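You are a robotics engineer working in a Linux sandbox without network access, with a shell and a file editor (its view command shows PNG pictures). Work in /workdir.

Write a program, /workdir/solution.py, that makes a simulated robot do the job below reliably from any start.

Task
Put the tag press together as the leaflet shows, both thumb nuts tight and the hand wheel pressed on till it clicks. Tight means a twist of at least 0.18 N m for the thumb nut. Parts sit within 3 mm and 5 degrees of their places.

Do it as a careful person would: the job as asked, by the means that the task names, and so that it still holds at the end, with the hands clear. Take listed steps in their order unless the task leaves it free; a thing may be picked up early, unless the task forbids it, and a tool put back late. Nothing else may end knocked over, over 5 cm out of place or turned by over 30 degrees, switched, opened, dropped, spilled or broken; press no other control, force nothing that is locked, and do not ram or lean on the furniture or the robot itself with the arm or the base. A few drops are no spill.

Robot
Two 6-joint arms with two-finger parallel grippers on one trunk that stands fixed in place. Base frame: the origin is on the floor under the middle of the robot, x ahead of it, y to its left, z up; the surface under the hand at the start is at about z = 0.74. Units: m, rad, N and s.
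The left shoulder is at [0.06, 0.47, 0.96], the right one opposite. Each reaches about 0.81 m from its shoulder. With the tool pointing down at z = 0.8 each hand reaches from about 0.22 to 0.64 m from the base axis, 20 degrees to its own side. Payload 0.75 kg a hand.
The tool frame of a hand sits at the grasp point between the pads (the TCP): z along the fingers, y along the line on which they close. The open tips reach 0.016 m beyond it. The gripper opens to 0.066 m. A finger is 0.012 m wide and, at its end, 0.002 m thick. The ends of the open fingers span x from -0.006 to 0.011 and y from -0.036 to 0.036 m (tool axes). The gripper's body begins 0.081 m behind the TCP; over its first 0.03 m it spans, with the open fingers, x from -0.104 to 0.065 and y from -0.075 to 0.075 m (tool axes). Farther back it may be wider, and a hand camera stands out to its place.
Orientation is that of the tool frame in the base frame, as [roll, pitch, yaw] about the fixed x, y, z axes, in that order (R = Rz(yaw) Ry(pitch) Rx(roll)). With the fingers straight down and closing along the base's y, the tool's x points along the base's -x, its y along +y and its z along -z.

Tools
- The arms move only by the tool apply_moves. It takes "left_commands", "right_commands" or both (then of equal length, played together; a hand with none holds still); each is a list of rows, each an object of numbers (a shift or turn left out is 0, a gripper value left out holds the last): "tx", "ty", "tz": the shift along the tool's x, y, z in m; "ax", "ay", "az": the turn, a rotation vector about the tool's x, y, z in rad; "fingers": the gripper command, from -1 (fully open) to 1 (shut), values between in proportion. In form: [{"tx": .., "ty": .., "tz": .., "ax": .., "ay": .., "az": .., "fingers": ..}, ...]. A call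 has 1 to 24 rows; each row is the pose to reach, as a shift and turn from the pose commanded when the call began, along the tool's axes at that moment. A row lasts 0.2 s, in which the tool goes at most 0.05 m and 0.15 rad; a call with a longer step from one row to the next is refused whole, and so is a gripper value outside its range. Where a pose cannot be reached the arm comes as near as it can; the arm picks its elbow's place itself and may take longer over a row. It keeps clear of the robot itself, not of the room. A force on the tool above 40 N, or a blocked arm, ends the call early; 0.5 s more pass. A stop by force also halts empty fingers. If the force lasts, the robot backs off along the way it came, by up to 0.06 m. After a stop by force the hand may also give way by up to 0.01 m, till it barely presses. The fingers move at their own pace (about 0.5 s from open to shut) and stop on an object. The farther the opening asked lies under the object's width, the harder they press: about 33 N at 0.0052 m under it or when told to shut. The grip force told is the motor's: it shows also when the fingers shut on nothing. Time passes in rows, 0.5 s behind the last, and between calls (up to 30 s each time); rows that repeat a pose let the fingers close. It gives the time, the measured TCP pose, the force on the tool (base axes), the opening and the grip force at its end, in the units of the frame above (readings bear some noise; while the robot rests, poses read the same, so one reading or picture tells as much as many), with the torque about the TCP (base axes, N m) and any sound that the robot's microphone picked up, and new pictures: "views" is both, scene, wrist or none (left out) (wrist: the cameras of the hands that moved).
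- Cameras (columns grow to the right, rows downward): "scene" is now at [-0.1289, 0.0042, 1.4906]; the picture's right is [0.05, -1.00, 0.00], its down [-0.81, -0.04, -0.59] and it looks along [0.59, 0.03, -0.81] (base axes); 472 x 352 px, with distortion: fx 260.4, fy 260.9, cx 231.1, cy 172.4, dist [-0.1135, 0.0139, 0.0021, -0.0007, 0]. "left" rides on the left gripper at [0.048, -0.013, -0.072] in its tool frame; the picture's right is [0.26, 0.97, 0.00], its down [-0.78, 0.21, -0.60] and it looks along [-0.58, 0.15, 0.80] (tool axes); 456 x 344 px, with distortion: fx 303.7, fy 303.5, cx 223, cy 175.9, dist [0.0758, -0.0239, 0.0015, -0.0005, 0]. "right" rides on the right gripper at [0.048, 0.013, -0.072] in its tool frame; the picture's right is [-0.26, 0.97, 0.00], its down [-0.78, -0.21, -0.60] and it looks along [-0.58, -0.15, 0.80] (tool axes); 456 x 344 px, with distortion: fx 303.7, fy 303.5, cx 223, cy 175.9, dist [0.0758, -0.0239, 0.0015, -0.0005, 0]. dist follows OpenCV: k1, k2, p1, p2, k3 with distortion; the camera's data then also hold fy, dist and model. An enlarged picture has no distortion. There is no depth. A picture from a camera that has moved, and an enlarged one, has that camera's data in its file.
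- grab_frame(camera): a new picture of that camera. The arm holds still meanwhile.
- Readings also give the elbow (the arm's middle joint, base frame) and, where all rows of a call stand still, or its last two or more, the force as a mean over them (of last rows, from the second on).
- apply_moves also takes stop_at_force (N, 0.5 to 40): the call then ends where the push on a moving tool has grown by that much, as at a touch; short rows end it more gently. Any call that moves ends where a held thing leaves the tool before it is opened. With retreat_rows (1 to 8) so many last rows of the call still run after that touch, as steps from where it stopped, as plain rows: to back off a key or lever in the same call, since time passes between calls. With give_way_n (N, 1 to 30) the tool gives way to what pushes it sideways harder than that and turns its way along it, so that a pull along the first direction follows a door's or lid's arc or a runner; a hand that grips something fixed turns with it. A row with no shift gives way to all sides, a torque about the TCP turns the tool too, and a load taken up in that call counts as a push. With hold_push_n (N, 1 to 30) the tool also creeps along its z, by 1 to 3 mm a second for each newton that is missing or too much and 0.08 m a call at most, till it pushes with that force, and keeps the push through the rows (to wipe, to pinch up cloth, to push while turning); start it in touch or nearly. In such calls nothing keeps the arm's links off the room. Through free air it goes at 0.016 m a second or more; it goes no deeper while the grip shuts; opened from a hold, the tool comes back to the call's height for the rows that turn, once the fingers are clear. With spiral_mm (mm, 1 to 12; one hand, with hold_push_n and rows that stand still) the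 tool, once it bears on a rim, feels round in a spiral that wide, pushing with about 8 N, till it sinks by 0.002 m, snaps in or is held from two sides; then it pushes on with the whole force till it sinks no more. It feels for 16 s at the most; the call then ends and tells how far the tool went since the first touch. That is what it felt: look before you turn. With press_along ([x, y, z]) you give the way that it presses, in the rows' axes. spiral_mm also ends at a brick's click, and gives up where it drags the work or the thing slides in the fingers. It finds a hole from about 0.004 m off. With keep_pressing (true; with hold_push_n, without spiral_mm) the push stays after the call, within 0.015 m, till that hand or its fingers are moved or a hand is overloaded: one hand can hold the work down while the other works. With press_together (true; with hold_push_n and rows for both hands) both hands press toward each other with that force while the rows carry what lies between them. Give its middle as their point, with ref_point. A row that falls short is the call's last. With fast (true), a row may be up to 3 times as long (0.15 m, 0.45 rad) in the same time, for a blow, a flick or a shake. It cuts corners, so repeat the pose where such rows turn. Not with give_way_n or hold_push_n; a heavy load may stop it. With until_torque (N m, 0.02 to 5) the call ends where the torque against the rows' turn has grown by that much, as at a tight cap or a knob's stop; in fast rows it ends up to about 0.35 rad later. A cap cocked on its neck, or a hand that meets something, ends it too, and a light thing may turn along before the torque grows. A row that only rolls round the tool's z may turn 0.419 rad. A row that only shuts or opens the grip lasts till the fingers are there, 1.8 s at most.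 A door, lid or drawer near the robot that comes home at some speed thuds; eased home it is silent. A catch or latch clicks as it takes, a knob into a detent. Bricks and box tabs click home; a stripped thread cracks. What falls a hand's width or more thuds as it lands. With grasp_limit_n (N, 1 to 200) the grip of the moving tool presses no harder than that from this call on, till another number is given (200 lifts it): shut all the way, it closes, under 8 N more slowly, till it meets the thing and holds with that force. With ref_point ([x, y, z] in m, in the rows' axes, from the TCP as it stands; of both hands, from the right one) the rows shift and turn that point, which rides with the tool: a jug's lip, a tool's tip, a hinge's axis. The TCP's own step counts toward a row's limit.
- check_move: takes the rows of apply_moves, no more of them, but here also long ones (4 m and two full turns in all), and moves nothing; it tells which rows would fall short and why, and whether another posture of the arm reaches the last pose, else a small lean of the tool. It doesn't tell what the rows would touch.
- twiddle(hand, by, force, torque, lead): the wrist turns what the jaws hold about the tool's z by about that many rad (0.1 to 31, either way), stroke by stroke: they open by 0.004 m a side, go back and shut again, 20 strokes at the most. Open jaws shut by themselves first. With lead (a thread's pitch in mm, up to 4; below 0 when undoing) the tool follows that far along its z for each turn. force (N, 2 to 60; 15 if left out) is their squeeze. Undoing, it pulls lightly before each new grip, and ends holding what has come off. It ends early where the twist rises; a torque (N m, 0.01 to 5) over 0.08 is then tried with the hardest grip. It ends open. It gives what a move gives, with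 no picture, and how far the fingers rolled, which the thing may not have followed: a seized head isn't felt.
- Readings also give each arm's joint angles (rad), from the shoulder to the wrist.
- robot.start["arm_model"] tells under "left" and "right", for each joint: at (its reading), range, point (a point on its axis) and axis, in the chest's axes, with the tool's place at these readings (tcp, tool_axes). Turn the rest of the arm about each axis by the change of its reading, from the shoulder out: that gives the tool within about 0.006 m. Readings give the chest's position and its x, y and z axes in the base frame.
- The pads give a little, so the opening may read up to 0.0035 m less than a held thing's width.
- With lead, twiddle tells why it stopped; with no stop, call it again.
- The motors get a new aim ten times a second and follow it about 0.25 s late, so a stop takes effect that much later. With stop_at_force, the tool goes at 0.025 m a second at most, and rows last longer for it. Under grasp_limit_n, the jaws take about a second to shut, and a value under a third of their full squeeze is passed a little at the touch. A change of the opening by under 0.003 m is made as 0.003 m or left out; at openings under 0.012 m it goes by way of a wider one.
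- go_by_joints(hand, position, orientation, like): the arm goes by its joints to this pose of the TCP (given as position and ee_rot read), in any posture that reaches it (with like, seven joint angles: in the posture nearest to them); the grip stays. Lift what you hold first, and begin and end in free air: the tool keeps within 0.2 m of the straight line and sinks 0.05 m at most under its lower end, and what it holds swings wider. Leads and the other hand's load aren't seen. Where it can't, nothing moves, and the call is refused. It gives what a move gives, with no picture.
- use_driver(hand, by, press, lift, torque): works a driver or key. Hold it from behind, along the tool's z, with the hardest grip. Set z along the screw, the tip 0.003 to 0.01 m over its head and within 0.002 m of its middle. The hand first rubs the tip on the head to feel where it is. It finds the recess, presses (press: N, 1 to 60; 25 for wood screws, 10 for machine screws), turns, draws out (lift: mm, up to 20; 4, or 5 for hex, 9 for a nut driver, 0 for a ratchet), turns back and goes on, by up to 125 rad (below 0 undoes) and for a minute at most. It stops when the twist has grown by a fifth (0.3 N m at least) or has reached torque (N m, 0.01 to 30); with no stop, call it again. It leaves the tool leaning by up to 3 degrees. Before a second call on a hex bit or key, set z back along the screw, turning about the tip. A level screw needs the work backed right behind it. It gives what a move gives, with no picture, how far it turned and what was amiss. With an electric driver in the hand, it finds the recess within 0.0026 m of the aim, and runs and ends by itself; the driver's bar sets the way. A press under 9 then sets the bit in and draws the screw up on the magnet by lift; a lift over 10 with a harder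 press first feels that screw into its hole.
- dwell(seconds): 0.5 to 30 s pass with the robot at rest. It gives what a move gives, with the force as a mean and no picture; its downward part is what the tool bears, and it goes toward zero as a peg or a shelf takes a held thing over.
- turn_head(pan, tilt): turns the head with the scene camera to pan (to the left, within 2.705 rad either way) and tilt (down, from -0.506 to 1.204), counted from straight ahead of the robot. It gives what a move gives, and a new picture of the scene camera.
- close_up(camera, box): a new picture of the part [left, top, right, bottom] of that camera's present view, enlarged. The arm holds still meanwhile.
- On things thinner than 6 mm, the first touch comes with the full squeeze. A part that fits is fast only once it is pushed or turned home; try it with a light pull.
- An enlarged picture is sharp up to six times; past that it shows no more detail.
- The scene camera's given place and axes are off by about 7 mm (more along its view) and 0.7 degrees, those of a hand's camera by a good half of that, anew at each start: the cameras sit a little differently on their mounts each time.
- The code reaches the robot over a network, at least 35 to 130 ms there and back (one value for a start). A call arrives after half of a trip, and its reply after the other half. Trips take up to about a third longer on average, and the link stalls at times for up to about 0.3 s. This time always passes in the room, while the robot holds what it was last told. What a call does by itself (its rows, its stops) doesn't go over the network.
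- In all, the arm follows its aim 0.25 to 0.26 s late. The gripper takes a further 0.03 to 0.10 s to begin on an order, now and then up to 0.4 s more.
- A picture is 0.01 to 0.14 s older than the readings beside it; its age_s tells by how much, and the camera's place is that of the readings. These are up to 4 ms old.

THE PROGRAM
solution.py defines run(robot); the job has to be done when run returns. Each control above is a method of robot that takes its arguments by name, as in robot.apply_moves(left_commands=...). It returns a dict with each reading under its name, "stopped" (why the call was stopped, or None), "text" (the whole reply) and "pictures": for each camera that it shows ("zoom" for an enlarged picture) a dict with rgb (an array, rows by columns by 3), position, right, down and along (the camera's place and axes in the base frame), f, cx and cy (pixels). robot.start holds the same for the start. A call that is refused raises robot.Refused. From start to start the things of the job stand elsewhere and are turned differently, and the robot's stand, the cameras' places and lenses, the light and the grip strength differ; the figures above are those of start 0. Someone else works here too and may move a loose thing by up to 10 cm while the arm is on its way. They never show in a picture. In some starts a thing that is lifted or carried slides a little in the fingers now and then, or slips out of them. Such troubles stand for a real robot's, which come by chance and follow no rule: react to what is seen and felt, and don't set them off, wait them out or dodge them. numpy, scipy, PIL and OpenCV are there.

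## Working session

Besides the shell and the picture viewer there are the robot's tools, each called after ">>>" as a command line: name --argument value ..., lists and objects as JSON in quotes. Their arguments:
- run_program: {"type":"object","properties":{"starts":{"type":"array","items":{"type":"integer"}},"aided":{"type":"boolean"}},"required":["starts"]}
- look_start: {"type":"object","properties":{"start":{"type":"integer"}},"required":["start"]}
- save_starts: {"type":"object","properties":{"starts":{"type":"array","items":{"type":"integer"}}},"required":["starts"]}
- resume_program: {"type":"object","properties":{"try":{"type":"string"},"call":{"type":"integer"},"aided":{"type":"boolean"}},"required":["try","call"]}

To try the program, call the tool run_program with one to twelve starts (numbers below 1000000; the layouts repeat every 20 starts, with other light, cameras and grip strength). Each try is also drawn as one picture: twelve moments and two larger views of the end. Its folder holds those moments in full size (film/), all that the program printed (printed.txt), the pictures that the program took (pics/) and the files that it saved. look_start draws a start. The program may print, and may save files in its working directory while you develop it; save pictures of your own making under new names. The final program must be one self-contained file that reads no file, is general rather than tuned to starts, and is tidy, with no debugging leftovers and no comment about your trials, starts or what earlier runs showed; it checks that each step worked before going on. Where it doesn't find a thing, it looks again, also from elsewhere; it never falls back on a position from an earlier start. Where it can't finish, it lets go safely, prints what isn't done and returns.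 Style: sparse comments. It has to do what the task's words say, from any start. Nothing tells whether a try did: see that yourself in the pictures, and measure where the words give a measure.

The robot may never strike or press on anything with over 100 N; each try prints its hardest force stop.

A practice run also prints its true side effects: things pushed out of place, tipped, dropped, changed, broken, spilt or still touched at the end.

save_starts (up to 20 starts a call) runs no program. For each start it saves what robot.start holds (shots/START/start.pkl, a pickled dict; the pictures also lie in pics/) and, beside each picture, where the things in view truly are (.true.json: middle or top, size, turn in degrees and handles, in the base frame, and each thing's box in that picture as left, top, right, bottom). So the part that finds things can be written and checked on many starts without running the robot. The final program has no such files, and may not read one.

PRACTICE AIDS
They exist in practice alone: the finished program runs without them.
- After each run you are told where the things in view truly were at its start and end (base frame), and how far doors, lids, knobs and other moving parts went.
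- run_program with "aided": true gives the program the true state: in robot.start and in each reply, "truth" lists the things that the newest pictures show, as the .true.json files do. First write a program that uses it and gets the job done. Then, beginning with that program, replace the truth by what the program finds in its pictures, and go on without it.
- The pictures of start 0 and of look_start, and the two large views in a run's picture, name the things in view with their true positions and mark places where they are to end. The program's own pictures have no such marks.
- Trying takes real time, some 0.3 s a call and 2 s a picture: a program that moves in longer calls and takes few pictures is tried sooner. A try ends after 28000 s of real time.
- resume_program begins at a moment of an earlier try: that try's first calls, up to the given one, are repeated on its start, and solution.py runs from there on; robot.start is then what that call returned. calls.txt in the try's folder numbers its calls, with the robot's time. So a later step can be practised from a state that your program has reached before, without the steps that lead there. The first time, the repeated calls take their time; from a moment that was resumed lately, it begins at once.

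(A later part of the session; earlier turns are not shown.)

```bash
cd /workdir && cat src/d_zkinds.py src/e_kin.py src/f_arm.py
```

```text
# ---------------------------------------------------------------- kinds of parts

class Grip:
    """The tool's pose in a part's axes: pads at centre, closing along across, fingers along toward."""

    def __init__(self, centre, across, toward, width, cost=0.0):
        across, toward = unit(across), unit(toward)
        self.T = pose(centre, np.c_[np.cross(across, toward), across, toward]) @ pose(-PAD)
        self.width, self.cost = width, cost


def grips(centres, across, toward, width, tilts):
    """Grips at each (centre, cost), tilted about the closing line, with the hand either way round."""
    return [Grip(c, way * np.asarray(across), rot(np.asarray(across) * tilt * DEG) @ toward, width, cost)
            for c, cost in centres for tilt in tilts for way in SIDES]


def turns(axis, count):
    return [turn(axis, 2 * np.pi * k / count) for k in range(count)]


class Kind:
    """A kind of part. Its twins are the turns that change nothing, its lies the ways it can rest on a top.

    It goes into a seat along way, past rims that begin so many mm short of the seat. It may lie ready on a stand.
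    """

    def __init__(self, name, shape, colour, twins, lies, grips, seats, rims, way=-EZ, axis=0 * EZ, stand=None, lift=0.0):
        self.name, self.shape, self.grips, self.stand, self.lift = name, shape, grips, stand, lift
        self.seats, self.rims, self.way, self.axis = seats, rims, way, axis
        self.colour, self.twins = np.array(colour), np.array(twins)
        self.lies = [pose((0, 0, -apply(T, shape.points)[:, 2].min())) @ T for T in lies]
        self.radius = np.linalg.norm(shape.points, axis=1).max()
        self.points = surface_points(shape.solids, 4)
        self.tools = self.twins[None] @ np.array([g.T for g in grips])[:, None]

    def yaws(self, lie, step):
        """Turns about the vertical that give different looks."""
        turned = lie @ self.twins @ inv(lie)
        return np.arange(0, 2 * np.pi / (turned[:, 2, 2] > 0.999).sum() - 1e-6, step * DEG)

    def nearest(self, T, like):
        """The twin of a pose that is turned least against another pose."""
        return T @ self.twins[np.einsum('ij,nji->n', like[:3, :3].T @ T[:3, :3], self.twins[:, :3, :3]).argmax()]

    def levelled(self, T):
        """The nearest pose that lies flat (on a top at height 0), and the angle to it."""
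        ups = np.array([(lie @ self.twins)[:, 2, :3] for lie in self.lies])
        i, j = np.unravel_index((ups @ T[2, :3]).argmax(), ups.shape[:2])
        up = T[:3, :3] @ ups[i, j]
        return pose((*T[:2, 3], self.lies[i][2, 3]), align(up, EZ) @ T[:3, :3]), np.arccos(min(up[2], 1))


class Part:
    def __init__(self, kind, T):
        self.kind, self.T, self.seat, self.fast = kind, T, None, False


UPRIGHT, ON_SIDE, ON_END, UPSIDE_DOWN = np.eye(4), turn(EX, np.pi / 2), turn(EY, np.pi / 2), turn(EX, np.pi)
HALF_TURN = turns(EZ, 2)
TILTS = range(-60, 61, 5)
ROLLER_GRIPS = [((0, y, 2.5), abs(y) / 40) for y in (-20, -10, 0, 10, 20)]
FLATS, NUT_GRIP, NUT_OPENING = rot(EZ * 15 * DEG) @ EY, 5.5, 46
NUT_HOME, PITCH, THREAD, TWIST = POST_TOP + 16, 1.25, 7.0, 0.24
RAILS = Shape([box((-17, 17), (-16, 16), (0, 4), 'plain')])
GREY, STEEL = ((-0.23, -0.08, -0.11), (0.35, 0.05, 0.05)), ((-0.28, -0.09, -0.15), (0.45, 0.08, 0.09))
BLACK, BRASS = ((-0.78, -0.08, -0.19), (0.22, 0.07, 0.08)), ((-0.36, 0.13, 0.38), (0.35, 0.08, 0.15))
PINK, RED = ((-0.3, 0.53, -0.33), (0.35, 0.14, 0.08)), ((-0.43, 0.9, -0.31), (0.35, 0.2, 0.1))
TEAL = (-0.05, -0.37, -0.11), (0.3, 0.1, 0.07)

BEARING = Kind('forked bearing', bearing_shape(), GREY, HALF_TURN, [UPRIGHT, ON_SIDE, ON_END, UPSIDE_DOWN],
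               grips([((10, 0, 16), 0), ((-10, 0, 16), 0)], EY, -EZ, 20.4, TILTS)
               + grips([((9, 0, -12), 1)], EY, -EX, 20.4, TILTS)
               + grips([((0, 7, 12), 1.5), ((0, 7, -12), 1.5)], EX, -EY, 32, TILTS),
               [pose((0, 43 * j, SILL + 26)) for j in SIDES], [POST_TOP - SILL])
BLACK_ROLLER = Kind('black roller', roller_shape(57), BLACK, [a @ b for a in turns(EY, 36) for b in HALF_TURN], [UPRIGHT],
                    grips(ROLLER_GRIPS, EX, -EZ, 28, range(0, 56, 5)), [pose((0, 0, SILL + 10 + SHAFT))], [66, 51, 42, 9], axis=EY, stand=RAILS)
BED = Kind('bed plate', plate_shape(78, 29), TEAL, HALF_TURN, [UPRIGHT],
           grips([((x, 0, 6), (-x - 35) / 30) for x in (-35, -45, -55)], EY, -EZ, 58, TILTS),
           [pose((0, 0, REST + 4))], [48, 23, 3], stand=Shape([box((-55, 55), (-28, 28), (0, 10), 'plain')]), lift=10)
STEEL_ROLLER = Kind('steel roller', roller_shape(78), STEEL, turns(EY, 36), [UPRIGHT],
                    grips(ROLLER_GRIPS, EX, -EZ, 28, range(-55, 56, 5)), [pose((0, 0, REST + 22))], [30, 15, 6], axis=EY, stand=RAILS)
BLOCK = Kind('brass block', Shape(slider_solids(9.5, 9.5), pitch=1), BRASS,
             [a @ b for a in HALF_TURN for b in turns(EX, 2)], [UPRIGHT, ON_SIDE, ON_END],
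             grips([((0, 0, 4), 0), ((0, 0, 8), 0.3), ((0, 0, 10.5), 0.8), ((-7, 0, 9), 0.8)], EY, -EZ, 20.4, TILTS)
             + grips([((6, 0, 0), 1)], EY, -EX, 20.4, range(0, 31, 5))
             + grips([((0, 7, 3), 1), ((0, 7, -3), 1)], EX, -EY, 32, range(0, 56, 5)),
             [pose((0, 43 * j, REST + 22 + SHAFT + 9.5)) for j in SIDES], [20.5, 9])
BRIDGE = Kind('bridge', plate_shape(28, 52, [STUD, -STUD]), PINK, HALF_TURN, [UPRIGHT],
              grips([((0, y, z), -y / 40 + z / 10) for y in (0, -12, -24) for z in (2, 7)], EX, -EZ, 56, TILTS),
              [pose((0, 0, POST_TOP + 4))], [STUD_TOP - POST_TOP], stand=Shape([box((-27, 27), (-45, 45), (0, 10), 'plain')]), lift=10)
NUT = Kind('thumb nut', nut_shape(), BLACK, turns(EZ, 12), [UPRIGHT, ON_SIDE, UPSIDE_DOWN],
           grips([((0, 0, NUT_GRIP), 0)], FLATS, -EZ, 27, range(0, 51, 5)),
           [pose((*(j * STUD), NUT_HOME + THREAD)) for j in SIDES], [STUD_TOP - POST_TOP - 8 - THREAD], axis=EZ)
WHEEL = Kind('hand wheel', wheel_shape(), RED, turns(EZ, 24), [UPRIGHT, turn(EX, 45 * DEG), UPSIDE_DOWN],
             [g for tilt in range(0, 61, 5) for g in grips([((0, 0, 0), (tilt / 20) ** 2)], EY, -EZ, 54, [tilt])], [pose((0, -86, REST + 22)) @ turn(EX, np.pi / 2)], [14], EY, EZ)
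CENTRED = {BED: np.array([1.1, np.inf]), STEEL_ROLLER: np.array([np.inf, 0.45])}
KINDS = BEARING, BLACK_ROLLER, BED, STEEL_ROLLER, BLOCK, BRIDGE, NUT, WHEEL


# ---------------------------------------------------------------- kinematics

def spin(axis, angles):
    """Rotations about one axis by many angles."""
    K = np.cross(np.eye(3), axis)
    a = np.asarray(angles, float)[..., None, None]
    return np.eye(3) + np.sin(a) * K + (1 - np.cos(a)) * (K @ K)


def angle_about(axis, a, b):
    return np.arctan2(np.cross(a, b) @ axis, (a * b).sum(-1) - (a @ axis) * (b @ axis))


class Chain:
    """Forward and inverse kinematics of one arm, from the model that the robot gives."""
    JOINTS = [0, 1, 3, 4, 5, 6]

    def __init__(self, model, chest):
        given = {key: np.array(model[key], float)[self.JOINTS] for key in ('range', 'point', 'axis', 'at')}
        self.limits = given['range']
        self.points = apply(chest, 1000 * given['point'])
        self.axes = unit(given['axis']) @ chest[:3, :3].T
        axes = Rotation.from_matrix(np.array(model['tool_axes']).T).as_matrix()
        self.tool = chest @ pose(1000 * np.array(model['tcp']), axes)
        self.tool, self.points, self.axes = self.frames(-given['at'])
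        self.shoulder, elbow, wrist = self.points[[1, 2, 4]]
        self.wrist = apply(inv(self.tool), wrist)
        self.upper, self.fore = elbow - self.shoulder, wrist - elbow
        self.length = np.linalg.norm(self.upper) + np.linalg.norm(self.fore)

    def frames(self, q):
        """The tool's pose, and each joint's point and axis."""
        T, points, axes = np.eye(4), [], []
        for p, a, angle in zip(self.points, self.axes, q):
            points.append(apply(T, p))
            axes.append(T[:3, :3] @ a)
            R = rot(a * angle)
            T = T @ pose(p - R @ p, R)
        return T @ self.tool, np.array(points), np.array(axes)

    def forward(self, q):
        return self.frames(q)[0]

    def inverse(self, T):
        """Joint angles (elbow up, wrist bent down) for one pose or many, and the reach left over."""
        A = self.axes
        w = T[..., :3, :3] @ self.wrist + T[..., :3, 3] - self.shoulder
        stretch = np.linalg.norm(w, axis=-1)
        a, b = np.linalg.norm(self.upper), np.linalg.norm(self.fore)
        q0 = angle_about(A[0], np.cross(A[1], EZ), w)
        q2 = np.arccos(np.clip((stretch ** 2 - a * a - b * b) / (2 * a * b), -1, 1))
        q2 = q2 - angle_about(A[2], self.upper, self.fore)
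        R = spin(A[0], q0)
        q1 = angle_about(A[1], self.upper + spin(A[2], q2) @ self.fore, (w[..., None, :] @ R)[..., 0, :])
        R = np.swapaxes(R @ spin(A[1], q1) @ spin(A[2], q2), -1, -2) @ T[..., :3, :3] @ self.tool[:3, :3].T
        q4 = np.arccos(np.clip((R @ A[5]) @ A[5], -1, 1))
        q3 = angle_about(A[3], spin(A[4], q4) @ A[5], R @ A[5])
        R = np.swapaxes(spin(A[3], q3) @ spin(A[4], q4), -1, -2) @ R
        return np.stack([q0, q1, q2, q3, q4, angle_about(A[5], A[4], R @ A[4])], -1), self.length - stretch


# ---------------------------------------------------------------- the arms

class Trouble(Exception):
    """A step went wrong in a way that another try may mend."""


class Slipped(Trouble):
    """A held part has left the fingers."""


class Arm:
    """One arm. Poses are true ones in the frame's axes; joint angles are those of the readings."""
    # joint offsets, base, camera mount, sag of shoulder, elbow and wrist
    UNCERTAIN = np.r_[np.array([1, 1, 1, 2, 2, 3]) * DEG, 10, 10, 10, np.array([0.4, 0.4, 0.8]) * DEG,
                      5, 5, 5, np.full(3, 0.5 * DEG), np.full(4, 0.5 * DEG)]
    # how far the joints hang below their command, and how far friction holds them back either way
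    SAG = np.array([0, 0.5, 0.3, 0, 0, 0]) * DEG
    PLAY = np.array([[-0.24, -0.8, -0.4, -0.04, -0.12, -0.28], [0.24, 0.42, 0.28, 0.04, 0.12, 0.28]]) * DEG
    STIFFNESS = np.array([72, 140, 133, 36, 36, 18])

    def __init__(self, robot, name):
        start = robot.start
        self.robot, self.name = robot, name
        self.side = 1 if name == 'left' else -1
        chest = pose(1000 * np.array(start['chest position']), np.array(start['chest axes']).T)
        self.chain = Chain(start['arm_model'][name], chest)
        self.read(start)
        self.aim, self.play_range, self.fingers = self.q, self.PLAY.copy(), -1.0
        self.lens = View(start['pictures'][name])
        self.told_mount = inv(self.reading) @ self.lens.told
        self.mount, self.origin, self.nudge = self.told_mount, np.eye(4), np.eye(4)
        self.errors, self.sightings = np.zeros(len(self.UNCERTAIN)), []
        self.held = self.grip = self.in_hand = None
        self._hands, self.busy, self.heard = {}, False, ''
        self.home = self.chain.inverse(pose((270, 420 * self.side, 1000), DOWN))[0]

    def read(self, reply):
        get = lambda key: np.array(reply[f'{self.name}_{key}'], float)
        self.reading = pose(1000 * get('position'), Rotation.from_euler('xyz', get('ee_rot')).as_matrix())
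        q, joints = self.chain.inverse(self.reading)[0], get('joint angles')[Chain.JOINTS]
        self.q = q if np.abs(q - joints).max() < 0.02 else joints
        self.width, self.moment, self.reply = 1000 * float(get('width')), get('moment'), reply
        self.force = get('mean force' if f'{self.name}_mean force' in reply else 'ft_force')

    # calibration

    def bent(self, q, errors):
        _, points, axes = self.chain.frames(q)
        lever = np.cross(points[5] - points, -EZ)
        sag = (lever * axes).sum(1)[1:5] / [500, 300, 100, 100]
        return errors[:6] + np.r_[0, errors[18:] * sag, 0]

    def base(self, errors):
        return pose(self.chain.shoulder) @ screw(errors[6:12]) @ pose(-self.chain.shoulder)

    def model(self, q, errors):
        """The camera's pose in the robot's base frame."""
        return self.base(errors) @ self.chain.forward(q + self.bent(q, errors)) @ self.told_mount @ screw(errors[12:18])

    def camera(self, q=None):
        return self.origin @ self.nudge @ self.model(self.q if q is None else q, self.errors)

    def tool(self, q=None):
        return self.camera(q) @ inv(self.mount)

    def rough_joints(self, T):
        """Joint angles for one tool pose or many, sag left out, and the reach left over."""
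        e = self.errors
        q, spare = self.chain.inverse(inv(self.origin @ self.nudge @ self.base(e)) @ T @ self.mount
                                      @ inv(self.told_mount @ screw(e[12:18])))
        q = q - e[:6]
        return q, np.minimum(spare, 2.5 * (self.chain.limits[1, 1] - q[..., 1]) / DEG)

    def joints(self, T):
        q = self.rough_joints(T)[0]
        return q + self.errors[:6] - self.bent(q + self.errors[:6] - self.bent(q, self.errors), self.errors)

    def strain(self, T, give=0):
        """How awkward it is to hold the tool so, or up to give mm nearer: 0 is easy, infinite is out of reach."""
        q, spare = self.rough_joints(T)
        spare = spare + give
        room = np.minimum(q - self.chain.limits[:, 0], self.chain.limits[:, 1] - q)[..., [0, 3, 4, 5]].min(-1) / DEG
        bend, roll = q[..., 4] / DEG, np.abs(q[..., 3]) / DEG
        cost = sum(np.maximum(1 - x, 0) ** 2 * 3 for x in ((spare - 4) / 30, (room - 6) / 20, (bend - 12) / 25))
        return np.where((spare > 4) & (room > 6) & (bend > 12) & (roll < 125), cost, np.inf)

    def within_reach(self, T):
        """The pose, drawn toward the shoulder if it lies too far out."""
        for _ in range(12):
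            spare = self.rough_joints(T)[1]
            if spare > 3:
                break
            inward = apply(self.origin, self.chain.shoulder) - apply(T, self.chain.wrist)
            T = pose(unit(inward * [1, 1, 0]) * (4 - spare) / 2) @ T
        return T

    def calibrate(self, camera, info):
        """Takes in the camera's measured pose; info is in the camera's axes."""
        camera, floor = inv(self.origin) @ camera, np.linalg.inv(spread(0.25, 0.12))
        weight = np.linalg.cholesky(np.linalg.inv(np.linalg.inv(info + spread(30, 10)) + floor)).T
        self.sightings = [s for s in self.sightings if np.abs(s[0] - self.q).max() > 3 * DEG][-15:]
        self.sightings.append((self.q, inv(camera), weight))

        def misfit(x):
            return np.concatenate([w @ twist(back @ self.model(q, x * self.UNCERTAIN))
                                   for q, back, w in self.sightings] + [x])

        x = self.errors / self.UNCERTAIN
        for _ in range(2 if len(self.sightings) < 4 else 1):
            r = misfit(x)
            J = np.array([misfit(x + d) - r for d in 1e-3 * np.eye(len(x))]).T / 1e-3
            x = x - np.linalg.lstsq(J, r, rcond=None)[0]
        self.errors = x * self.UNCERTAIN
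        model = self.model(self.q, self.errors)
        rest = np.linalg.solve(info + spread(0.4, 0.15), info @ twist(inv(model) @ camera))
        self.nudge = model @ screw(rest) @ inv(model)

    def hand(self, width=None):
        """The fingers' shape, the palm's shape, and points on both."""
        width = round(self.width if width is None else width)
        if width not in self._hands:
            fingers, palm = finger_solids(width), palm_solids(self.told_mount[:3, 3])
            self._hands[width] = (Shape(fingers), Shape(palm), surface_points(fingers, 4), surface_points(palm, 10))
        return self._hands[width]

    def bulk(self):
        """Points on the hand and on what it holds, in the tool's axes."""
        held = [apply(self.in_hand, self.held.kind.points)] if self.held else []
        return np.vstack([self.hand()[2][::3], self.hand()[3]] + held)

    # moving

    def tension(self):
        """How far the motors' aims lead the joints, going by the force that they report."""
        _, points, axes = self.chain.frames(self.q)
        torque = np.r_[np.cross(axes[:3], points[4] - points[:3]) @ self.force / 1000, axes[3:] @ self.moment]
        return -torque / self.STIFFNESS * [1, 1, 1, 0.3, 1, 1]

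    def play(self, aims, free=False, **options):
        """Sends joint aims, one row each, and lets the arm settle. Returns why the call was stopped, if it was."""
        aims, start = list(aims) + [aims[-1]] * 2, self.aim
        for end in range((len(aims) - 1) % 24 + 1, len(aims) + 1, 24):
            back, rows = inv(self.chain.forward(self.aim - self.SAG)), []
            for aim in aims[max(end - 24, 0):end]:
                x = twist(back @ self.chain.forward(aim - self.SAG)) * [0.001, 0.001, 0.001, 1, 1, 1]
                rows.append(dict(zip(('tx', 'ty', 'tz', 'ax', 'ay', 'az', 'fingers'), map(float, [*x, self.fingers]))))
            self.read(self.robot.apply_moves(**{f'{self.name}_commands': rows}, **options))
            self.heard += ''.join(line for line in self.reply['text'].splitlines() if line.startswith('heard'))
            if said(self): note('  said', self.name, said(self))  #dev
            self.aim = aims[end - 1]
            if self.reply['stopped']:
                self.aim = self.q + self.tension()
                return self.reply['stopped']
        trust = min(0.4 + 2 * np.abs(self.aim - start)[:5].max(), 1) * np.repeat([1, free], 3)
        self.aim = self.aim + trust * (self.q + self.tension() - self.aim)
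        return None

    def rows_along(self, aims, pace):
        """Fills in aims on the way, at most pace mm a row. A pace over 50 makes fast rows."""
        rows, last, most = [], self.aim, np.array([46, 0.142]) * (3 if pace > 50 else 1)
        for aim in aims:
            x = twist(inv(self.chain.forward(last)) @ self.chain.forward(aim))
            n = int(max(np.linalg.norm(x[:3]) / pace, np.abs(aim - last).max() / (0.03 + pace / 300))) + 1
            while True:
                part = [last + (aim - last) * k / n for k in range(n + 1)]
                T = [self.chain.forward(q - self.SAG) for q in part]
                steps = np.array([twist(inv(a) @ b) for a, b in zip(T, T[1:])]).reshape(n, 2, 3)
                if (np.linalg.norm(steps, axis=2) < most).all():
                    break
                n += 1
            rows += part[1:]
            last = aim
        return rows

    def wind_up(self, force, point):
        """How far the aims must lead the joints for a point in the hand to push with this force."""
        T, points, axes = self.chain.frames(self.q)
        return np.cross(axes, apply(T, point) - points) @ (force @ self.origin[:3, :3]) / 1000 / self.STIFFNESS

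    def aims_for(self, path, force=None):
        """Aims for a path of joint angles, each joint led by what its friction and the force take."""
        lead, last, aims = np.clip(self.aim - self.q, *self.play_range), self.q, []
        load = 0 if force is None else self.wind_up(force, self.in_hand[:3, 3] if self.held else PAD)
        for q in path:
            moves = np.abs(q - last) > 0.08 * DEG
            lead, last = np.where(moves, np.where(q < last, *self.play_range), lead), np.where(moves, q, last)
            aims.append(q + lead + load)
        return aims

    def line(self, A, B, step=12.0):
        """Joint angles along the straight way from tool pose A to B."""
        x = twist(inv(A) @ B)
        n = int(max(np.linalg.norm(x[:3]) / step, np.linalg.norm(x[3:]) / 0.08)) + 1
        return [self.joints(self.within_reach(A @ screw(x * (k + 1) / n))) for k in range(n)]

    def run(self, path, pace, force=None):
        """Follows a path of joint angles. Without a force it lies in free air, and teaches the joints' friction."""
        last = path[-1] - ([self.q] + path)[-2]
        stopped = self.play(self.rows_along(self.aims_for(path, force), pace), force is None, fast=pace > 50)
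        if self.has_lost_hold():
            raise Slipped(f'the {self.held.kind.name} slipped out of the fingers')
        if stopped:
            raise Trouble(f'the {self.name} arm was stopped: {stopped}')
        if force is None:
            felt = np.clip(self.tension(), 2 * self.PLAY[0], 2 * self.PLAY[1])
            self.play_range += 0.2 * (np.outer(SIDES, last) > 0.5 * DEG) * (felt - self.play_range)

    def has_lost_hold(self):
        return self.held is not None and self.width < self.grip.width - 8

    def push_more(self, force):
        return self.play(self.rows_along([self.aim + self.wind_up(force, PAD)], 3))

    def move(self, T, pace=13.0, force=None):
        self.run(self.line(self.tool(), T), pace, force)

    def ease(self):
        """Stops pushing."""
        self.play(self.rows_along([self.q + self.play_range.mean(0)], 10))

    def set_opening(self, width):
        self.fingers = float(np.clip(1 - 2 * width / FULL_OPENING, -1, 1))

    def open_to(self, width):
        self.set_opening(width)
        self.play([self.aim])

    def look(self):
        return View(self.robot.grab_frame(camera=self.name)['pictures'][self.name])
```

```bash
cd /workdir && cat src/g_scene.py src/h_bench.py
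```

```text
# ---------------------------------------------------------------- finding things with the scene camera

class Scene:
    """Where everything is. The frame's axes serve as the world's: the board's top is at height 0."""
    NEAR = (-20, 0), (-20, 200), (-20, -220)
    FAR = (-230, 230), (-230, -230), (0, 480), (0, -480)

    def __init__(self, robot):
        self.robot, self.parts, self.stands, self.mistaken = robot, [], [], []
        self.wide = self.camera = self.board_tone = None
        self.press, self.board = FRAME, WORLD

    def things(self, *skip):
        return [(FRAME, WORLD)] + [(p.kind.shape, p.T) for p in self.parts if p not in skip]

    def seated(self):
        return [p for p in self.parts if p.seat is not None]

    def loose(self):
        """The parts that don't belong to the landmark."""
        return [(p.kind.shape, p.T) for p in self.parts if p.seat is None or p.kind in (NUT, WHEEL)]

    def spare(self, kind):
        return [p for p in self.parts if p.kind is kind and p.seat is None]

    def update_press(self):
        """The frame and the parts in it, as one landmark."""
        inside = [s.moved(p.T) for p in self.seated() if p.kind not in (NUT, WHEEL) for s in p.kind.shape.solids]
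        self.press = Shape(FRAME.solids + inside, pitch=2.5)

    def beyond_board(self, P):
        """How far points lie outside the board's edges, along x and along y."""
        return np.abs(P[..., :2] - apply(self.board, (*BOARD_MIDDLE, 0))[:2]) - BOARD_HALF

    def support(self, xy):
        """The height of the top that a thing would lie on there."""
        column = np.c_[np.tile(xy[:2], (112, 1)), np.arange(112) + 0.5]
        solid = self.press.holds(column)
        if solid.any():
            return column[solid, 2].max() + 0.5
        return 0.0 if self.beyond_board(xy).max() < 0 else -BOARD_THICKNESS

    def close_up(self, pixel, zoom):
        size = np.array([self.wide.w, self.wide.h])
        half = size / zoom / 2
        middle = np.clip(pixel, half, size - half)
        box = [int(v) for v in np.r_[middle - half, middle + half]]
        return View(self.robot.close_up(camera='scene', box=box)['pictures']['zoom'])

    def close_up_of(self, point, zoom=4):
        return self.close_up(self.wide.project(apply(inv(self.camera), point)), zoom)

    def find_frame(self):
        """Places the scene camera by the frame. Returns the pose of the robot's base."""
        for pan, tilt in ((0, 0.95), (0.5, 0.9), (-0.5, 0.9), (0, 0.7)):
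            self.wide = wide = View(self.robot.turn_head(pan=pan, tilt=tilt)['pictures']['scene'])
            tone = wide.tone - np.median(wide.tone, (0, 1))
            pink = cv2.blur(((tone[..., 1] > 0.3) & (tone[..., 2] < 0)).astype(np.float32), (21, 21))
            for row, col in peaks(pink, 3, 21):
                view = self.close_up(np.array([col, row]), 4)
                middle = on_level(wide, wide.told, (col, row), TABLE_HEIGHT + 40)
                guesses = [pose((*middle[:2], TABLE_HEIGHT + BOARD_THICKNESS), rot(EZ * yaw * DEG))
                           for yaw in range(-40, 41, 5)]
                fit = search((view, view.told, []), FRAME, guesses, 40, spread((30, 30, 8), (0.8, 0.8, 10)))[0]
                snap('frame', view, view.told, [(FRAME, fit.T)], f'{fit.score:.2f}')  #dev
                if fit.score > 0.43:
                    level = pose((*fit.T[:2, 3], TABLE_HEIGHT + BOARD_THICKNESS), rot(EZ * yaw_of(fit.T)))
                    self.camera = inv(fit.T) @ view.told
                    bare = view.cover(BOARD, inv(self.camera)) & ~view.cover(FRAME, inv(self.camera))
                    self.board_tone = np.median(view.tone[bare], 0)
                    return inv(level)
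        raise Trouble('the press frame was not found')

    def foreground(self, shot):
        """The colours as against the board's, and the pixels that show nothing known."""
        view, cam, hiding = shot
        back, rim = inv(cam), np.ones((7, 7), np.uint8)
        grown = lambda shape, T: cv2.dilate(view.cover(shape, back @ T).astype(np.uint8), rim) > 0
        board, known = view.cover(BOARD, back @ self.board), np.zeros((view.h, view.w), bool)
        for shape, T, _ in hiding:
            known |= grown(shape, T)
        bare = board & ~known & ~grown(FRAME, WORLD)
        tone = view.tone - (np.median(view.tone[bare], 0) if hiding and bare.any() else self.board_tone)
        table = np.median(tone[~board & ~known], 0) if (~board & ~known).any() else np.zeros(3)
        known |= grown(BOARD, self.board) & (np.linalg.norm(tone / (0.3, 0.06, 0.06), axis=2) < 1)
        known |= (cv2.erode(board.astype(np.uint8), rim) == 0) & (np.linalg.norm((tone - table) / (0.17, 0.07, 0.07), axis=2) < 1)
        for shape, T, colour in [(FRAME, WORLD, PINK)] + [(p.kind.shape, p.T, p.kind.colour) for p in self.parts]:
            known |= grown(shape, T) & (likeness(tone, colour) > 0.02)
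        return tone, ~known & view.cover(WORK_AREA, back @ self.board)

    def lying_poses(self, kind, view, cam, pixel, step):
        """The poses in which a part seen at this pixel may lie."""
        guesses = [pose(-kind.way * d) @ T for T in kind.seats for d in np.arange(0, kind.rims[0] + 8, 8)]
        guesses = [T for T in guesses if np.linalg.norm(on_level(view, cam, pixel, T[2, 3]) - T[:3, 3]) < kind.radius]
        for lie in kind.lies:
            turned = [turn(EZ, yaw) @ lie for yaw in kind.yaws(lie, step)]
            for level in LEVELS:
                spot = on_level(view, cam, pixel, level + lie[2, 3])
                if any(abs(self.support(spot[:2] + d) - level) < 2 for d in ((0, 0), (8, 8), (-8, 8), (8, -8), (-8, -8))):
                    guesses += [pose((*spot[:2], level or kind.lift)) @ T for T in turned]
            spot = on_level(view, cam, pixel, lie[2, 3] - 2)
            beyond = self.beyond_board(spot)
            for k in np.nonzero(beyond > -kind.radius)[0]:
                if lie is kind.lies[0] and beyond.max() < kind.radius < 40:
                    axis = np.cross(EZ, np.eye(3)[k] * np.sign(spot[k]))
                    guesses += [pose(spot, rot(axis * tilt * DEG) @ T[:3, :3]) for T in turned for tilt in (20, 40)]
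        return guesses

    def settled(self, kind, T, cam):
        """The pose, slid along the line of sight till the part no longer sinks into the board or the table."""
        for distance in range(20):
            U = pose(distance * unit((cam - T)[:3, 3])) @ T
            P = apply(inv(self.board) @ U, kind.points)
            if min(BOARD.depth(P).min(), P[:, 2].min() + BOARD_THICKNESS) > -1.2:
                return U
        return T

    def candidates(self, kind, shot, tone, free):
        view, cam, hiding = shot
        match, back = likeness(tone, kind.colour), inv(cam)
        scale = view.f[0] / np.linalg.norm(on_level(view, cam, (view.w / 2, view.h / 2), 0) - cam[:3, 3])
        size = int(min(kind.radius, 40) * 1.3 * scale) | 1
        near, far = (cv2.GaussianBlur((match * free).astype(np.float32), (0, 0), size / k) for k in (3, 1))
        blurred = near - 1.5 * far
        found = []
        for row, col in peaks(blurred, 4 + len(kind.seats), size):
            if blurred[row, col] < 0.05:
                break
            guesses = self.lying_poses(kind, view, cam, (col, row), 15 if kind.radius < 40 else 6)
            others = hiding + [(s, T, 0.5) for s, T in self.things()]
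            for fit in search((view, cam, others), kind.shape, guesses or [WORLD], int(kind.radius / 2 + 6),
                              spread((15, 15, 1.5), (4, 4, 15)), keep=8):
                covered = view.cover(kind.shape, back @ fit.T)
                whole = view.inside(view.project(apply(back @ fit.T, kind.shape.points))).mean()
                around = (cv2.dilate(covered.astype(np.uint8), np.ones((13, 13), np.uint8)) > 0) & ~covered
                if covered.any():
                    fit.score *= whole * np.sqrt(min(1, (match * (0.3 + 0.7 * free))[covered].mean() / 0.55))
                    fit.score *= 1 - (match * free)[around].mean()
                    fit.T = self.settled(kind, fit.T, cam)
                    fit.score *= 0.7 ** sum(k is kind and np.linalg.norm(p - fit.T[:3, 3]) < 12 for k, p in self.mistaken)
                    found.append(fit)
        return found

    def recognise(self, shots, kinds):
        """Adds the missing parts of these kinds that the pictures show."""
        seen = [(shot, *self.foreground(shot)) for shot in shots]
        for kind in kinds:
            fits = [fit for args in seen for fit in self.candidates(kind, *args)] if self.missing(kind) else []
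            for fit in sorted(fits, key=lambda f: -f.score):
                core = apply(fit.T, 0.8 * kind.points[::5])
                if any(s.holds(apply(inv(T), core)).mean() > 0.08 for s, T in self.things()):
                    continue
                note('survey', kind.name, fit.score, fit.count, tw(fit.T), 'taken' if fit.score > 0.3 and self.missing(kind) else '')  #dev
                if fit.score < 0.3 or not self.missing(kind):
                    break
                self.parts.append(Part(kind, fit.T))
                for (view, cam, _), _, free in seen:
                    free &= ~view.cover(kind.shape, inv(cam) @ fit.T)
        for view, cam, _ in shots[-3:]: snap('survey', view, cam, self.things())  #dev

    def survey(self):
        """Looks with the scene camera for every part that is not yet in its seat."""
        shots = []
        for spots in (self.NEAR, self.FAR):
            shots += [(self.close_up_of((*spot, 20)), self.camera, []) for spot in spots]
            self.parts = self.seated()
            self.recognise(shots, (BED, BRIDGE, WHEEL, BLOCK, BLACK_ROLLER, NUT, BEARING, STEEL_ROLLER))
            if not any(self.missing(kind) for kind in KINDS):
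                break
        self.stands = self.stands or [(p.kind.stand, pose((*p.T[:2, 3], 0), rot(EZ * yaw_of(p.T))))
                                      for p in self.parts if p.kind.stand]

    def missing(self, kind):
        return len(kind.seats) - sum(p.kind is kind for p in self.parts)


# ---------------------------------------------------------------- moving among the things, and the hands' cameras

class Bench(Scene):
    ROUND = (90, 40), (-90, 40), (-60, 200), (70, 200), (0, 340), (-200, 120)

    def __init__(self, robot):
        super().__init__(robot)
        self.arms, self.origin = [Arm(robot, 'left'), Arm(robot, 'right')], None

    def set_origin(self, origin):
        self.origin = origin
        for arm in self.arms:
            arm.origin = origin

    def track_frame(self):
        """Takes note if the frame has slid. Returns whether it was seen."""
        view = self.close_up_of((0, 0, 40))
        shot = view, self.camera, [(s, T, 0.6) for s, T in self.loose()]
        fit = search(shot, self.press, [WORLD], 24, spread((15, 15, 0.05), (0.02, 0.02, 4)), keep=2)[0]
        note('track', fit.score, fit.count, tw(fit.T))  #dev
        if fit.score > 0.36 and np.linalg.norm(twist(fit.T) * [1, 1, 0, 0, 0, 100]) > 0.8:
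            self.shift_world(inv(pose((*fit.T[:2, 3], 0), rot(EZ * yaw_of(fit.T)))))
        return fit.score > 0.36

    def shift_world(self, back):
        self.camera, self.board = back @ self.camera, back @ self.board
        self.set_origin(back @ self.origin)
        self.stands = [(shape, back @ T) for shape, T in self.stands]
        for part in self.parts:
            part.T = back @ part.T if part.seat is None else part.T

    def gap(self, P, *skip):
        """How near the points come to anything, up to 20 mm."""
        x, _, z = apply(inv(self.board), P).T
        gap = min(20, z.min() + BOARD_THICKNESS, (LEAFLET_FOOT + LEAFLET_LEAN * z - x).min() + 5)
        for shape, T in [(BOARD, self.board)] + self.stands + self.things(*skip):
            Q = apply(inv(T), P)
            near = ((Q > shape.low - gap) & (Q < shape.high + gap)).all(1)
            if near.any():
                gap = min(gap, shape.depth(Q[near]).min())
        return gap

    def hand_gaps(self, arm, T, width, part=None):
        """The room round the fingers, and round the rest of the hand, but for the part itself."""
        fingers, _, on_fingers, on_palm = arm.hand(width)
        corners = apply(inv(T), np.vstack([apply(U, shape.points) for shape, U in self.things(part)]))
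        corners = corners[(np.abs(corners) < 85).all(1)]
        poke = fingers.depth(corners).min() if len(corners) else 20
        return min(poke, self.gap(apply(T, on_fingers), part)), self.gap(apply(T, on_palm), part)

    def travel(self, arm, T):
        """Takes the tool to a pose in free air, over whatever is in the way."""
        for other in self.arms:
            if other is not arm and not other.busy:
                self.park(other)
        P, start, T = arm.bulk(), arm.tool(), arm.within_reach(T)
        ends = [(apply(U, P), self.gap(apply(U, P))) for U in (start, T)]
        for height in (0, 25, 50, 75, 100, 120, 140, 165, 200):
            A, B = (arm.within_reach(raised(U, max(0, height - Q[:, 2].min()))) for U, (Q, _) in zip((start, T), ends))
            a, b = arm.joints(A), arm.joints(B)
            n = int(np.abs(b - a) @ [600, 600, 450, 200, 200, 120] / 22) + 1
            across = [a + (b - a) * (k + 1) / n for k in range(n)]
            up, down = arm.line(start, A, 20), arm.line(B, T, 20)
            needs = [min(ends[0][1] - 1.5, 4)] * len(up) + [min(ends[1][1] - 1.5, 4)] * len(down)
            needs += [min(14, ends[0][1] - 1 + 8 * k + height / 10, ends[1][1] - 1 + height / 10 + 8 * (n - 1 - k))
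                      for k in range(n)]
            if all(self.gap(apply(arm.tool(q), P)) > need for q, need in zip(up + down + across, needs)):
                break
        note('travel', arm.name, tw(T), 'height', height)  #dev
        pace = 25 if arm.held else 40
        arm.run(up[-1:] + across[-1:] if len(up) < 3 else up + across[-1:], pace)
        if np.abs(offset(T, B)[:3]).max() > 1:
            arm.move(T, 20)

    def park(self, arm):
        if np.abs(arm.q - arm.home).max() > 5 * DEG:
            if self.origin is None:
                arm.run([arm.home], 40)
            else:
                arms, self.arms = self.arms, [arm]
                try:
                    self.travel(arm, arm.tool(arm.home))
                finally:
                    self.arms = arms

    def shot(self, arm, view, things):
        """A hand's picture, with the things that may hide what is sought in it."""
        tool = arm.tool()
        others = [(arm.hand()[0], tool, 1.5)] + [(s, T, 0.6) for s, T in things]
        if arm.held:
            others.append((arm.held.kind.shape, tool @ arm.in_hand, 1.0))
        return view, arm.camera(), others

    def sight(self, arm, view, least=110, wide=False):
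        """Corrects the arm's calibration by what its camera shows of the frame."""
        shot = self.shot(arm, view, self.loose())
        if len(arm.sightings) < 3:
            about = [shot[1] @ pose((0, 0, d)) @ turn(EZ, a * DEG) @ inv(shot[1]) for a in (-6, -3, 0, 3, 6) for d in (-12, 0, 12)]
            fit = search(shot, self.press, about, 60, spread(20, 5), keep=6)[0]
        else:
            fit = search(shot, self.press, [WORLD], 30 if wide else 16, spread(3, 1), keep=3 if wide else 2)[0]
        good = fit.count > least and fit.score > 0.42
        if fit.count > least: snap('sight', view, shot[1], [(self.press, fit.T, shot[2])], f'{fit.score:.2f} {fit.count} {tw(fit.T).round(1)}')  #dev
        if good:
            camera = inv(fit.T) @ shot[1]
            R, t = camera[:3, :3], camera[:3, 3]
            carry = np.block([[R, np.cross(np.eye(3), t) @ R], [0 * R, R]])
            arm.calibrate(camera, carry.T @ fit.info @ carry)
        return good

    def sight_near(self, arm, T):
        """Corrects the calibration from the nearest place to this pose where the frame shows past the held part."""
        P, best = arm.bulk(), (-np.inf, None)
        around = [(arm.hand()[0], inv(arm.mount), 1.5), (arm.held.kind.shape, inv(arm.mount) @ arm.in_hand, 1.0)]
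        steps = [(np.array([x, y, z]), a) for x in range(-75, 76, 25) for y in range(-75, 76, 25) for z in (5, 35) for a in (0, 22)]
        for far, shift, lean in sorted((2.5 * np.linalg.norm(s) + 3 * a, tuple(s), a) for s, a in steps):
            U = pose(shift) @ T @ turn(EY, lean * DEG)
            if 260 - far < best[0]:
                break
            if arm.strain(U) < 4 and self.gap(apply(U, P)) > 10:
                seen = min(len(arm.lens.outline(self.press, inv(U @ arm.mount), around)[0]), 260)
                if seen > 110 and seen - far > best[0]:
                    best = seen - far, U
        note('sight_near', best[0], best[1] is not None and tw(inv(T) @ best[1]))  #dev
        if best[1] is not None:
            self.travel(arm, best[1])
            self.sight(arm, arm.look(), wide=True)

    def stances(self, arm, point):
        """Easy tool poses, one for each turn of the hand, from which its camera looks at a point."""
        shoulder, stances = unit((apply(self.origin, arm.chain.shoulder) - point) * [1, 1, 0]), []
        for yaw in range(-180, 180, 20):
            options = []
            for tilt in range(0, 51, 10):
                R = rot(np.cross(EZ, shoulder) * tilt * DEG) @ rot(EZ * yaw * DEG) @ DOWN
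                T = pose(point, R) @ pose(-arm.mount[:3, 3] - 230 * arm.mount[:3, 2])
                T = raised(T, max(0, 150 - apply(T, arm.bulk())[:, 2].min()))
                if apply(T, arm.bulk())[:, 0].max() < 170:
                    options.append((arm.strain(T) + tilt / 100, tilt, T))
            if options and min(options)[0] < 2:
                stances.append(min(options)[2])
        return stances

    def calibrate(self, arm):
        """Looks at the frame from several sides, to learn where the hand and its camera truly are."""
        stances = sorted(self.stances(arm, (0, 0, 55)), key=lambda T: arm.joints(T)[5])
        chosen = np.linspace(0, len(stances) - 1, 5).round().astype(int) if stances else []
        views = []
        for k, index in enumerate(list(chosen) + list(range(1, len(stances), 3))):
            arm.set_opening((FULL_OPENING, 44, 24)[k % 3])
            self.travel(arm, stances[index])
            views.append((arm.look(), finger_tips(arm.width)))
            if self.sight(arm, views[-1][0]) and len(arm.sightings) >= 5:
                break
        if len(arm.sightings) < 3:
            arm.sightings = []
            raise Trouble(f'the {arm.name} hand could not see the frame')
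        arm.mount = pose(-self.find_fingers(arm, views)) @ arm.told_mount
        note('calibrated', arm.name, arm.errors[:6] / DEG, arm.errors[6:9], arm.errors[9:12] / DEG, arm.errors[12:15], arm.errors[15:] / DEG)  #dev

    @staticmethod
    def find_fingers(arm, views):
        """How far the fingertips lie from where the hand's camera expects them."""
        shots = [((view, arm.told_mount, []), tips) for view, tips in views]
        depths = [pose(d * arm.told_mount[:3, 2]) for d in range(-24, 25, 2)]
        guesses = [fit.T for shot, tips in shots for fit in search(shot, tips, depths, 40, spread(6, 0.05), keep=8)[:3]]
        trials = [[refine([shot], tips, T, spread(0.7, 0.05), reaches=(3, 2)) for shot, tips in shots] for T in guesses]
        best = max(trials, key=lambda fits: sum(fit.score for fit in fits))
        info = [fit.info[:3, :3] + 0.1 * np.eye(3) for fit in best]
        for fits in sorted(trials, key=lambda fits: -sum(fit.score for fit in fits))[:6]: note('tips', np.array([f.score for f in fits]), np.mean([f.T[:3, 3] for f in fits], 0), np.std([f.T[:3, 3] for f in fits], 0))  #dev
        for (shot, tips), fit in zip(shots, best): snap('tips', shot[0], shot[1], [(tips, fit.T)], f'{fit.score:.2f}')  #dev
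        return np.linalg.solve(sum(info), sum(w @ fit.T[:3, 3] for w, fit in zip(info, best)))

    def look_round(self, kind):
        """Searches for a part with the scene camera, then from above with the hands' cameras."""
        for arm in self.arms:
            self.park(arm)
        self.survey()
        for x, y in self.ROUND:
            for arm in self.arms:
                stances = [] if self.spare(kind) else self.stances(arm, (x, y * arm.side, 0))
                if stances:
                    if not arm.sightings:
                        self.calibrate(arm)
                    self.travel(arm, min(stances, key=lambda T: (T @ arm.mount)[2, 2]))
                    view = arm.look()
                    self.sight(arm, view, 240)
                    self.recognise([self.shot(arm, view, [])], [kind])

    def locate(self, arm, part, known=False):
        """Finds a loose part exactly, in a picture from the hand."""
        kind, view = part.kind, arm.look()
        self.sight(arm, view, 240)
        shot, cam = self.shot(arm, view, self.things(part)), arm.camera()
        pixel = view.project(apply(inv(cam), part.T[:3, 3]))
        prior = spread((12, 12, 3), (5, 5, 12))
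        fit = search(shot, kind.shape, [part.T], 36, prior, blur=3)[0]
        guesses = [] if known else self.lying_poses(kind, view, cam, pixel, 15 if kind.radius < 40 else 5)
        if guesses:
            other = search(shot, kind.shape, guesses, 36, prior, keep=10, blur=3)[0]
            other.T = kind.nearest(other.T, part.T)
            alike = np.linalg.norm(offset(other.T, part.T)[3:]) < 60 * DEG
            note('  locate', fit.score, fit.count, 'other', other.score, other.count, alike)  #dev
            fit = other if other.score > fit.score + (0 if alike else 0.1) else fit
        flat, angle = kind.levelled(fit.T)
        level = min(LEVELS + (kind.lift,), key=lambda z: abs(fit.T[2, 3] - flat[2, 3] - z))
        if angle < 6 * DEG and abs(fit.T[2, 3] - flat[2, 3] - level) < 3.5:
            lying = refine([shot], kind.shape, fit.T, spread((5, 5, 0.3), (0.3, 0.3, 5)), raised(flat, level), (4, 2, 2))
            fit = lying if lying.score > 0.85 * fit.score else fit
        snap('locate', view, cam, [(kind.shape, fit.T, shot[2])], f'{fit.score:.2f} {fit.count} {(offset(fit.T, part.T) * [1, 1, 1, 57, 57, 57]).round(1)}')  #dev
        if fit.score < 0.33 or fit.count < 40:
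            self.mistaken.append((kind, part.T[:3, 3]))
            raise Trouble(f'the {kind.name} is not where it was seen')
        part.T = self.settled(kind, fit.T, cam)

    def check_hold(self, arm, view):
        """Measures how the held part sits in the fingers. Returns how far it had moved there."""
        kind, before = arm.held.kind, arm.in_hand
        shot = view, arm.mount, [(arm.hand()[0], WORLD, 1.2)]
        kept = refine([shot], kind.shape, before, spread((1.2, 0.5, 1.2), (0.8, 2, 0.8)))
        turned = [pose(PAD) @ turn(EY, a * DEG) @ pose(-PAD) @ before for a in range(-24, 25, 4)]
        slid = search(shot, kind.shape, turned, 30, spread((6, 0.7, 6), (1, 5, 1)), keep=5)[0]
        fit = slid if slid.score * slid.count > 1.15 * kept.score * kept.count and slid.score > 0.35 else kept
        snap('hold', view, arm.mount, [(kind.shape, fit.T, shot[2])], f'{kept.score:.2f} {slid.score:.2f} {fit.count} {(offset(fit.T, before) * [1, 1, 1, 57, 57, 57]).round(1)}')  #dev
        if fit.score > 0.25:
            arm.in_hand = fit.T
        return np.linalg.norm(apply(arm.in_hand, kind.points) - apply(before, kind.points), axis=1).max()
```

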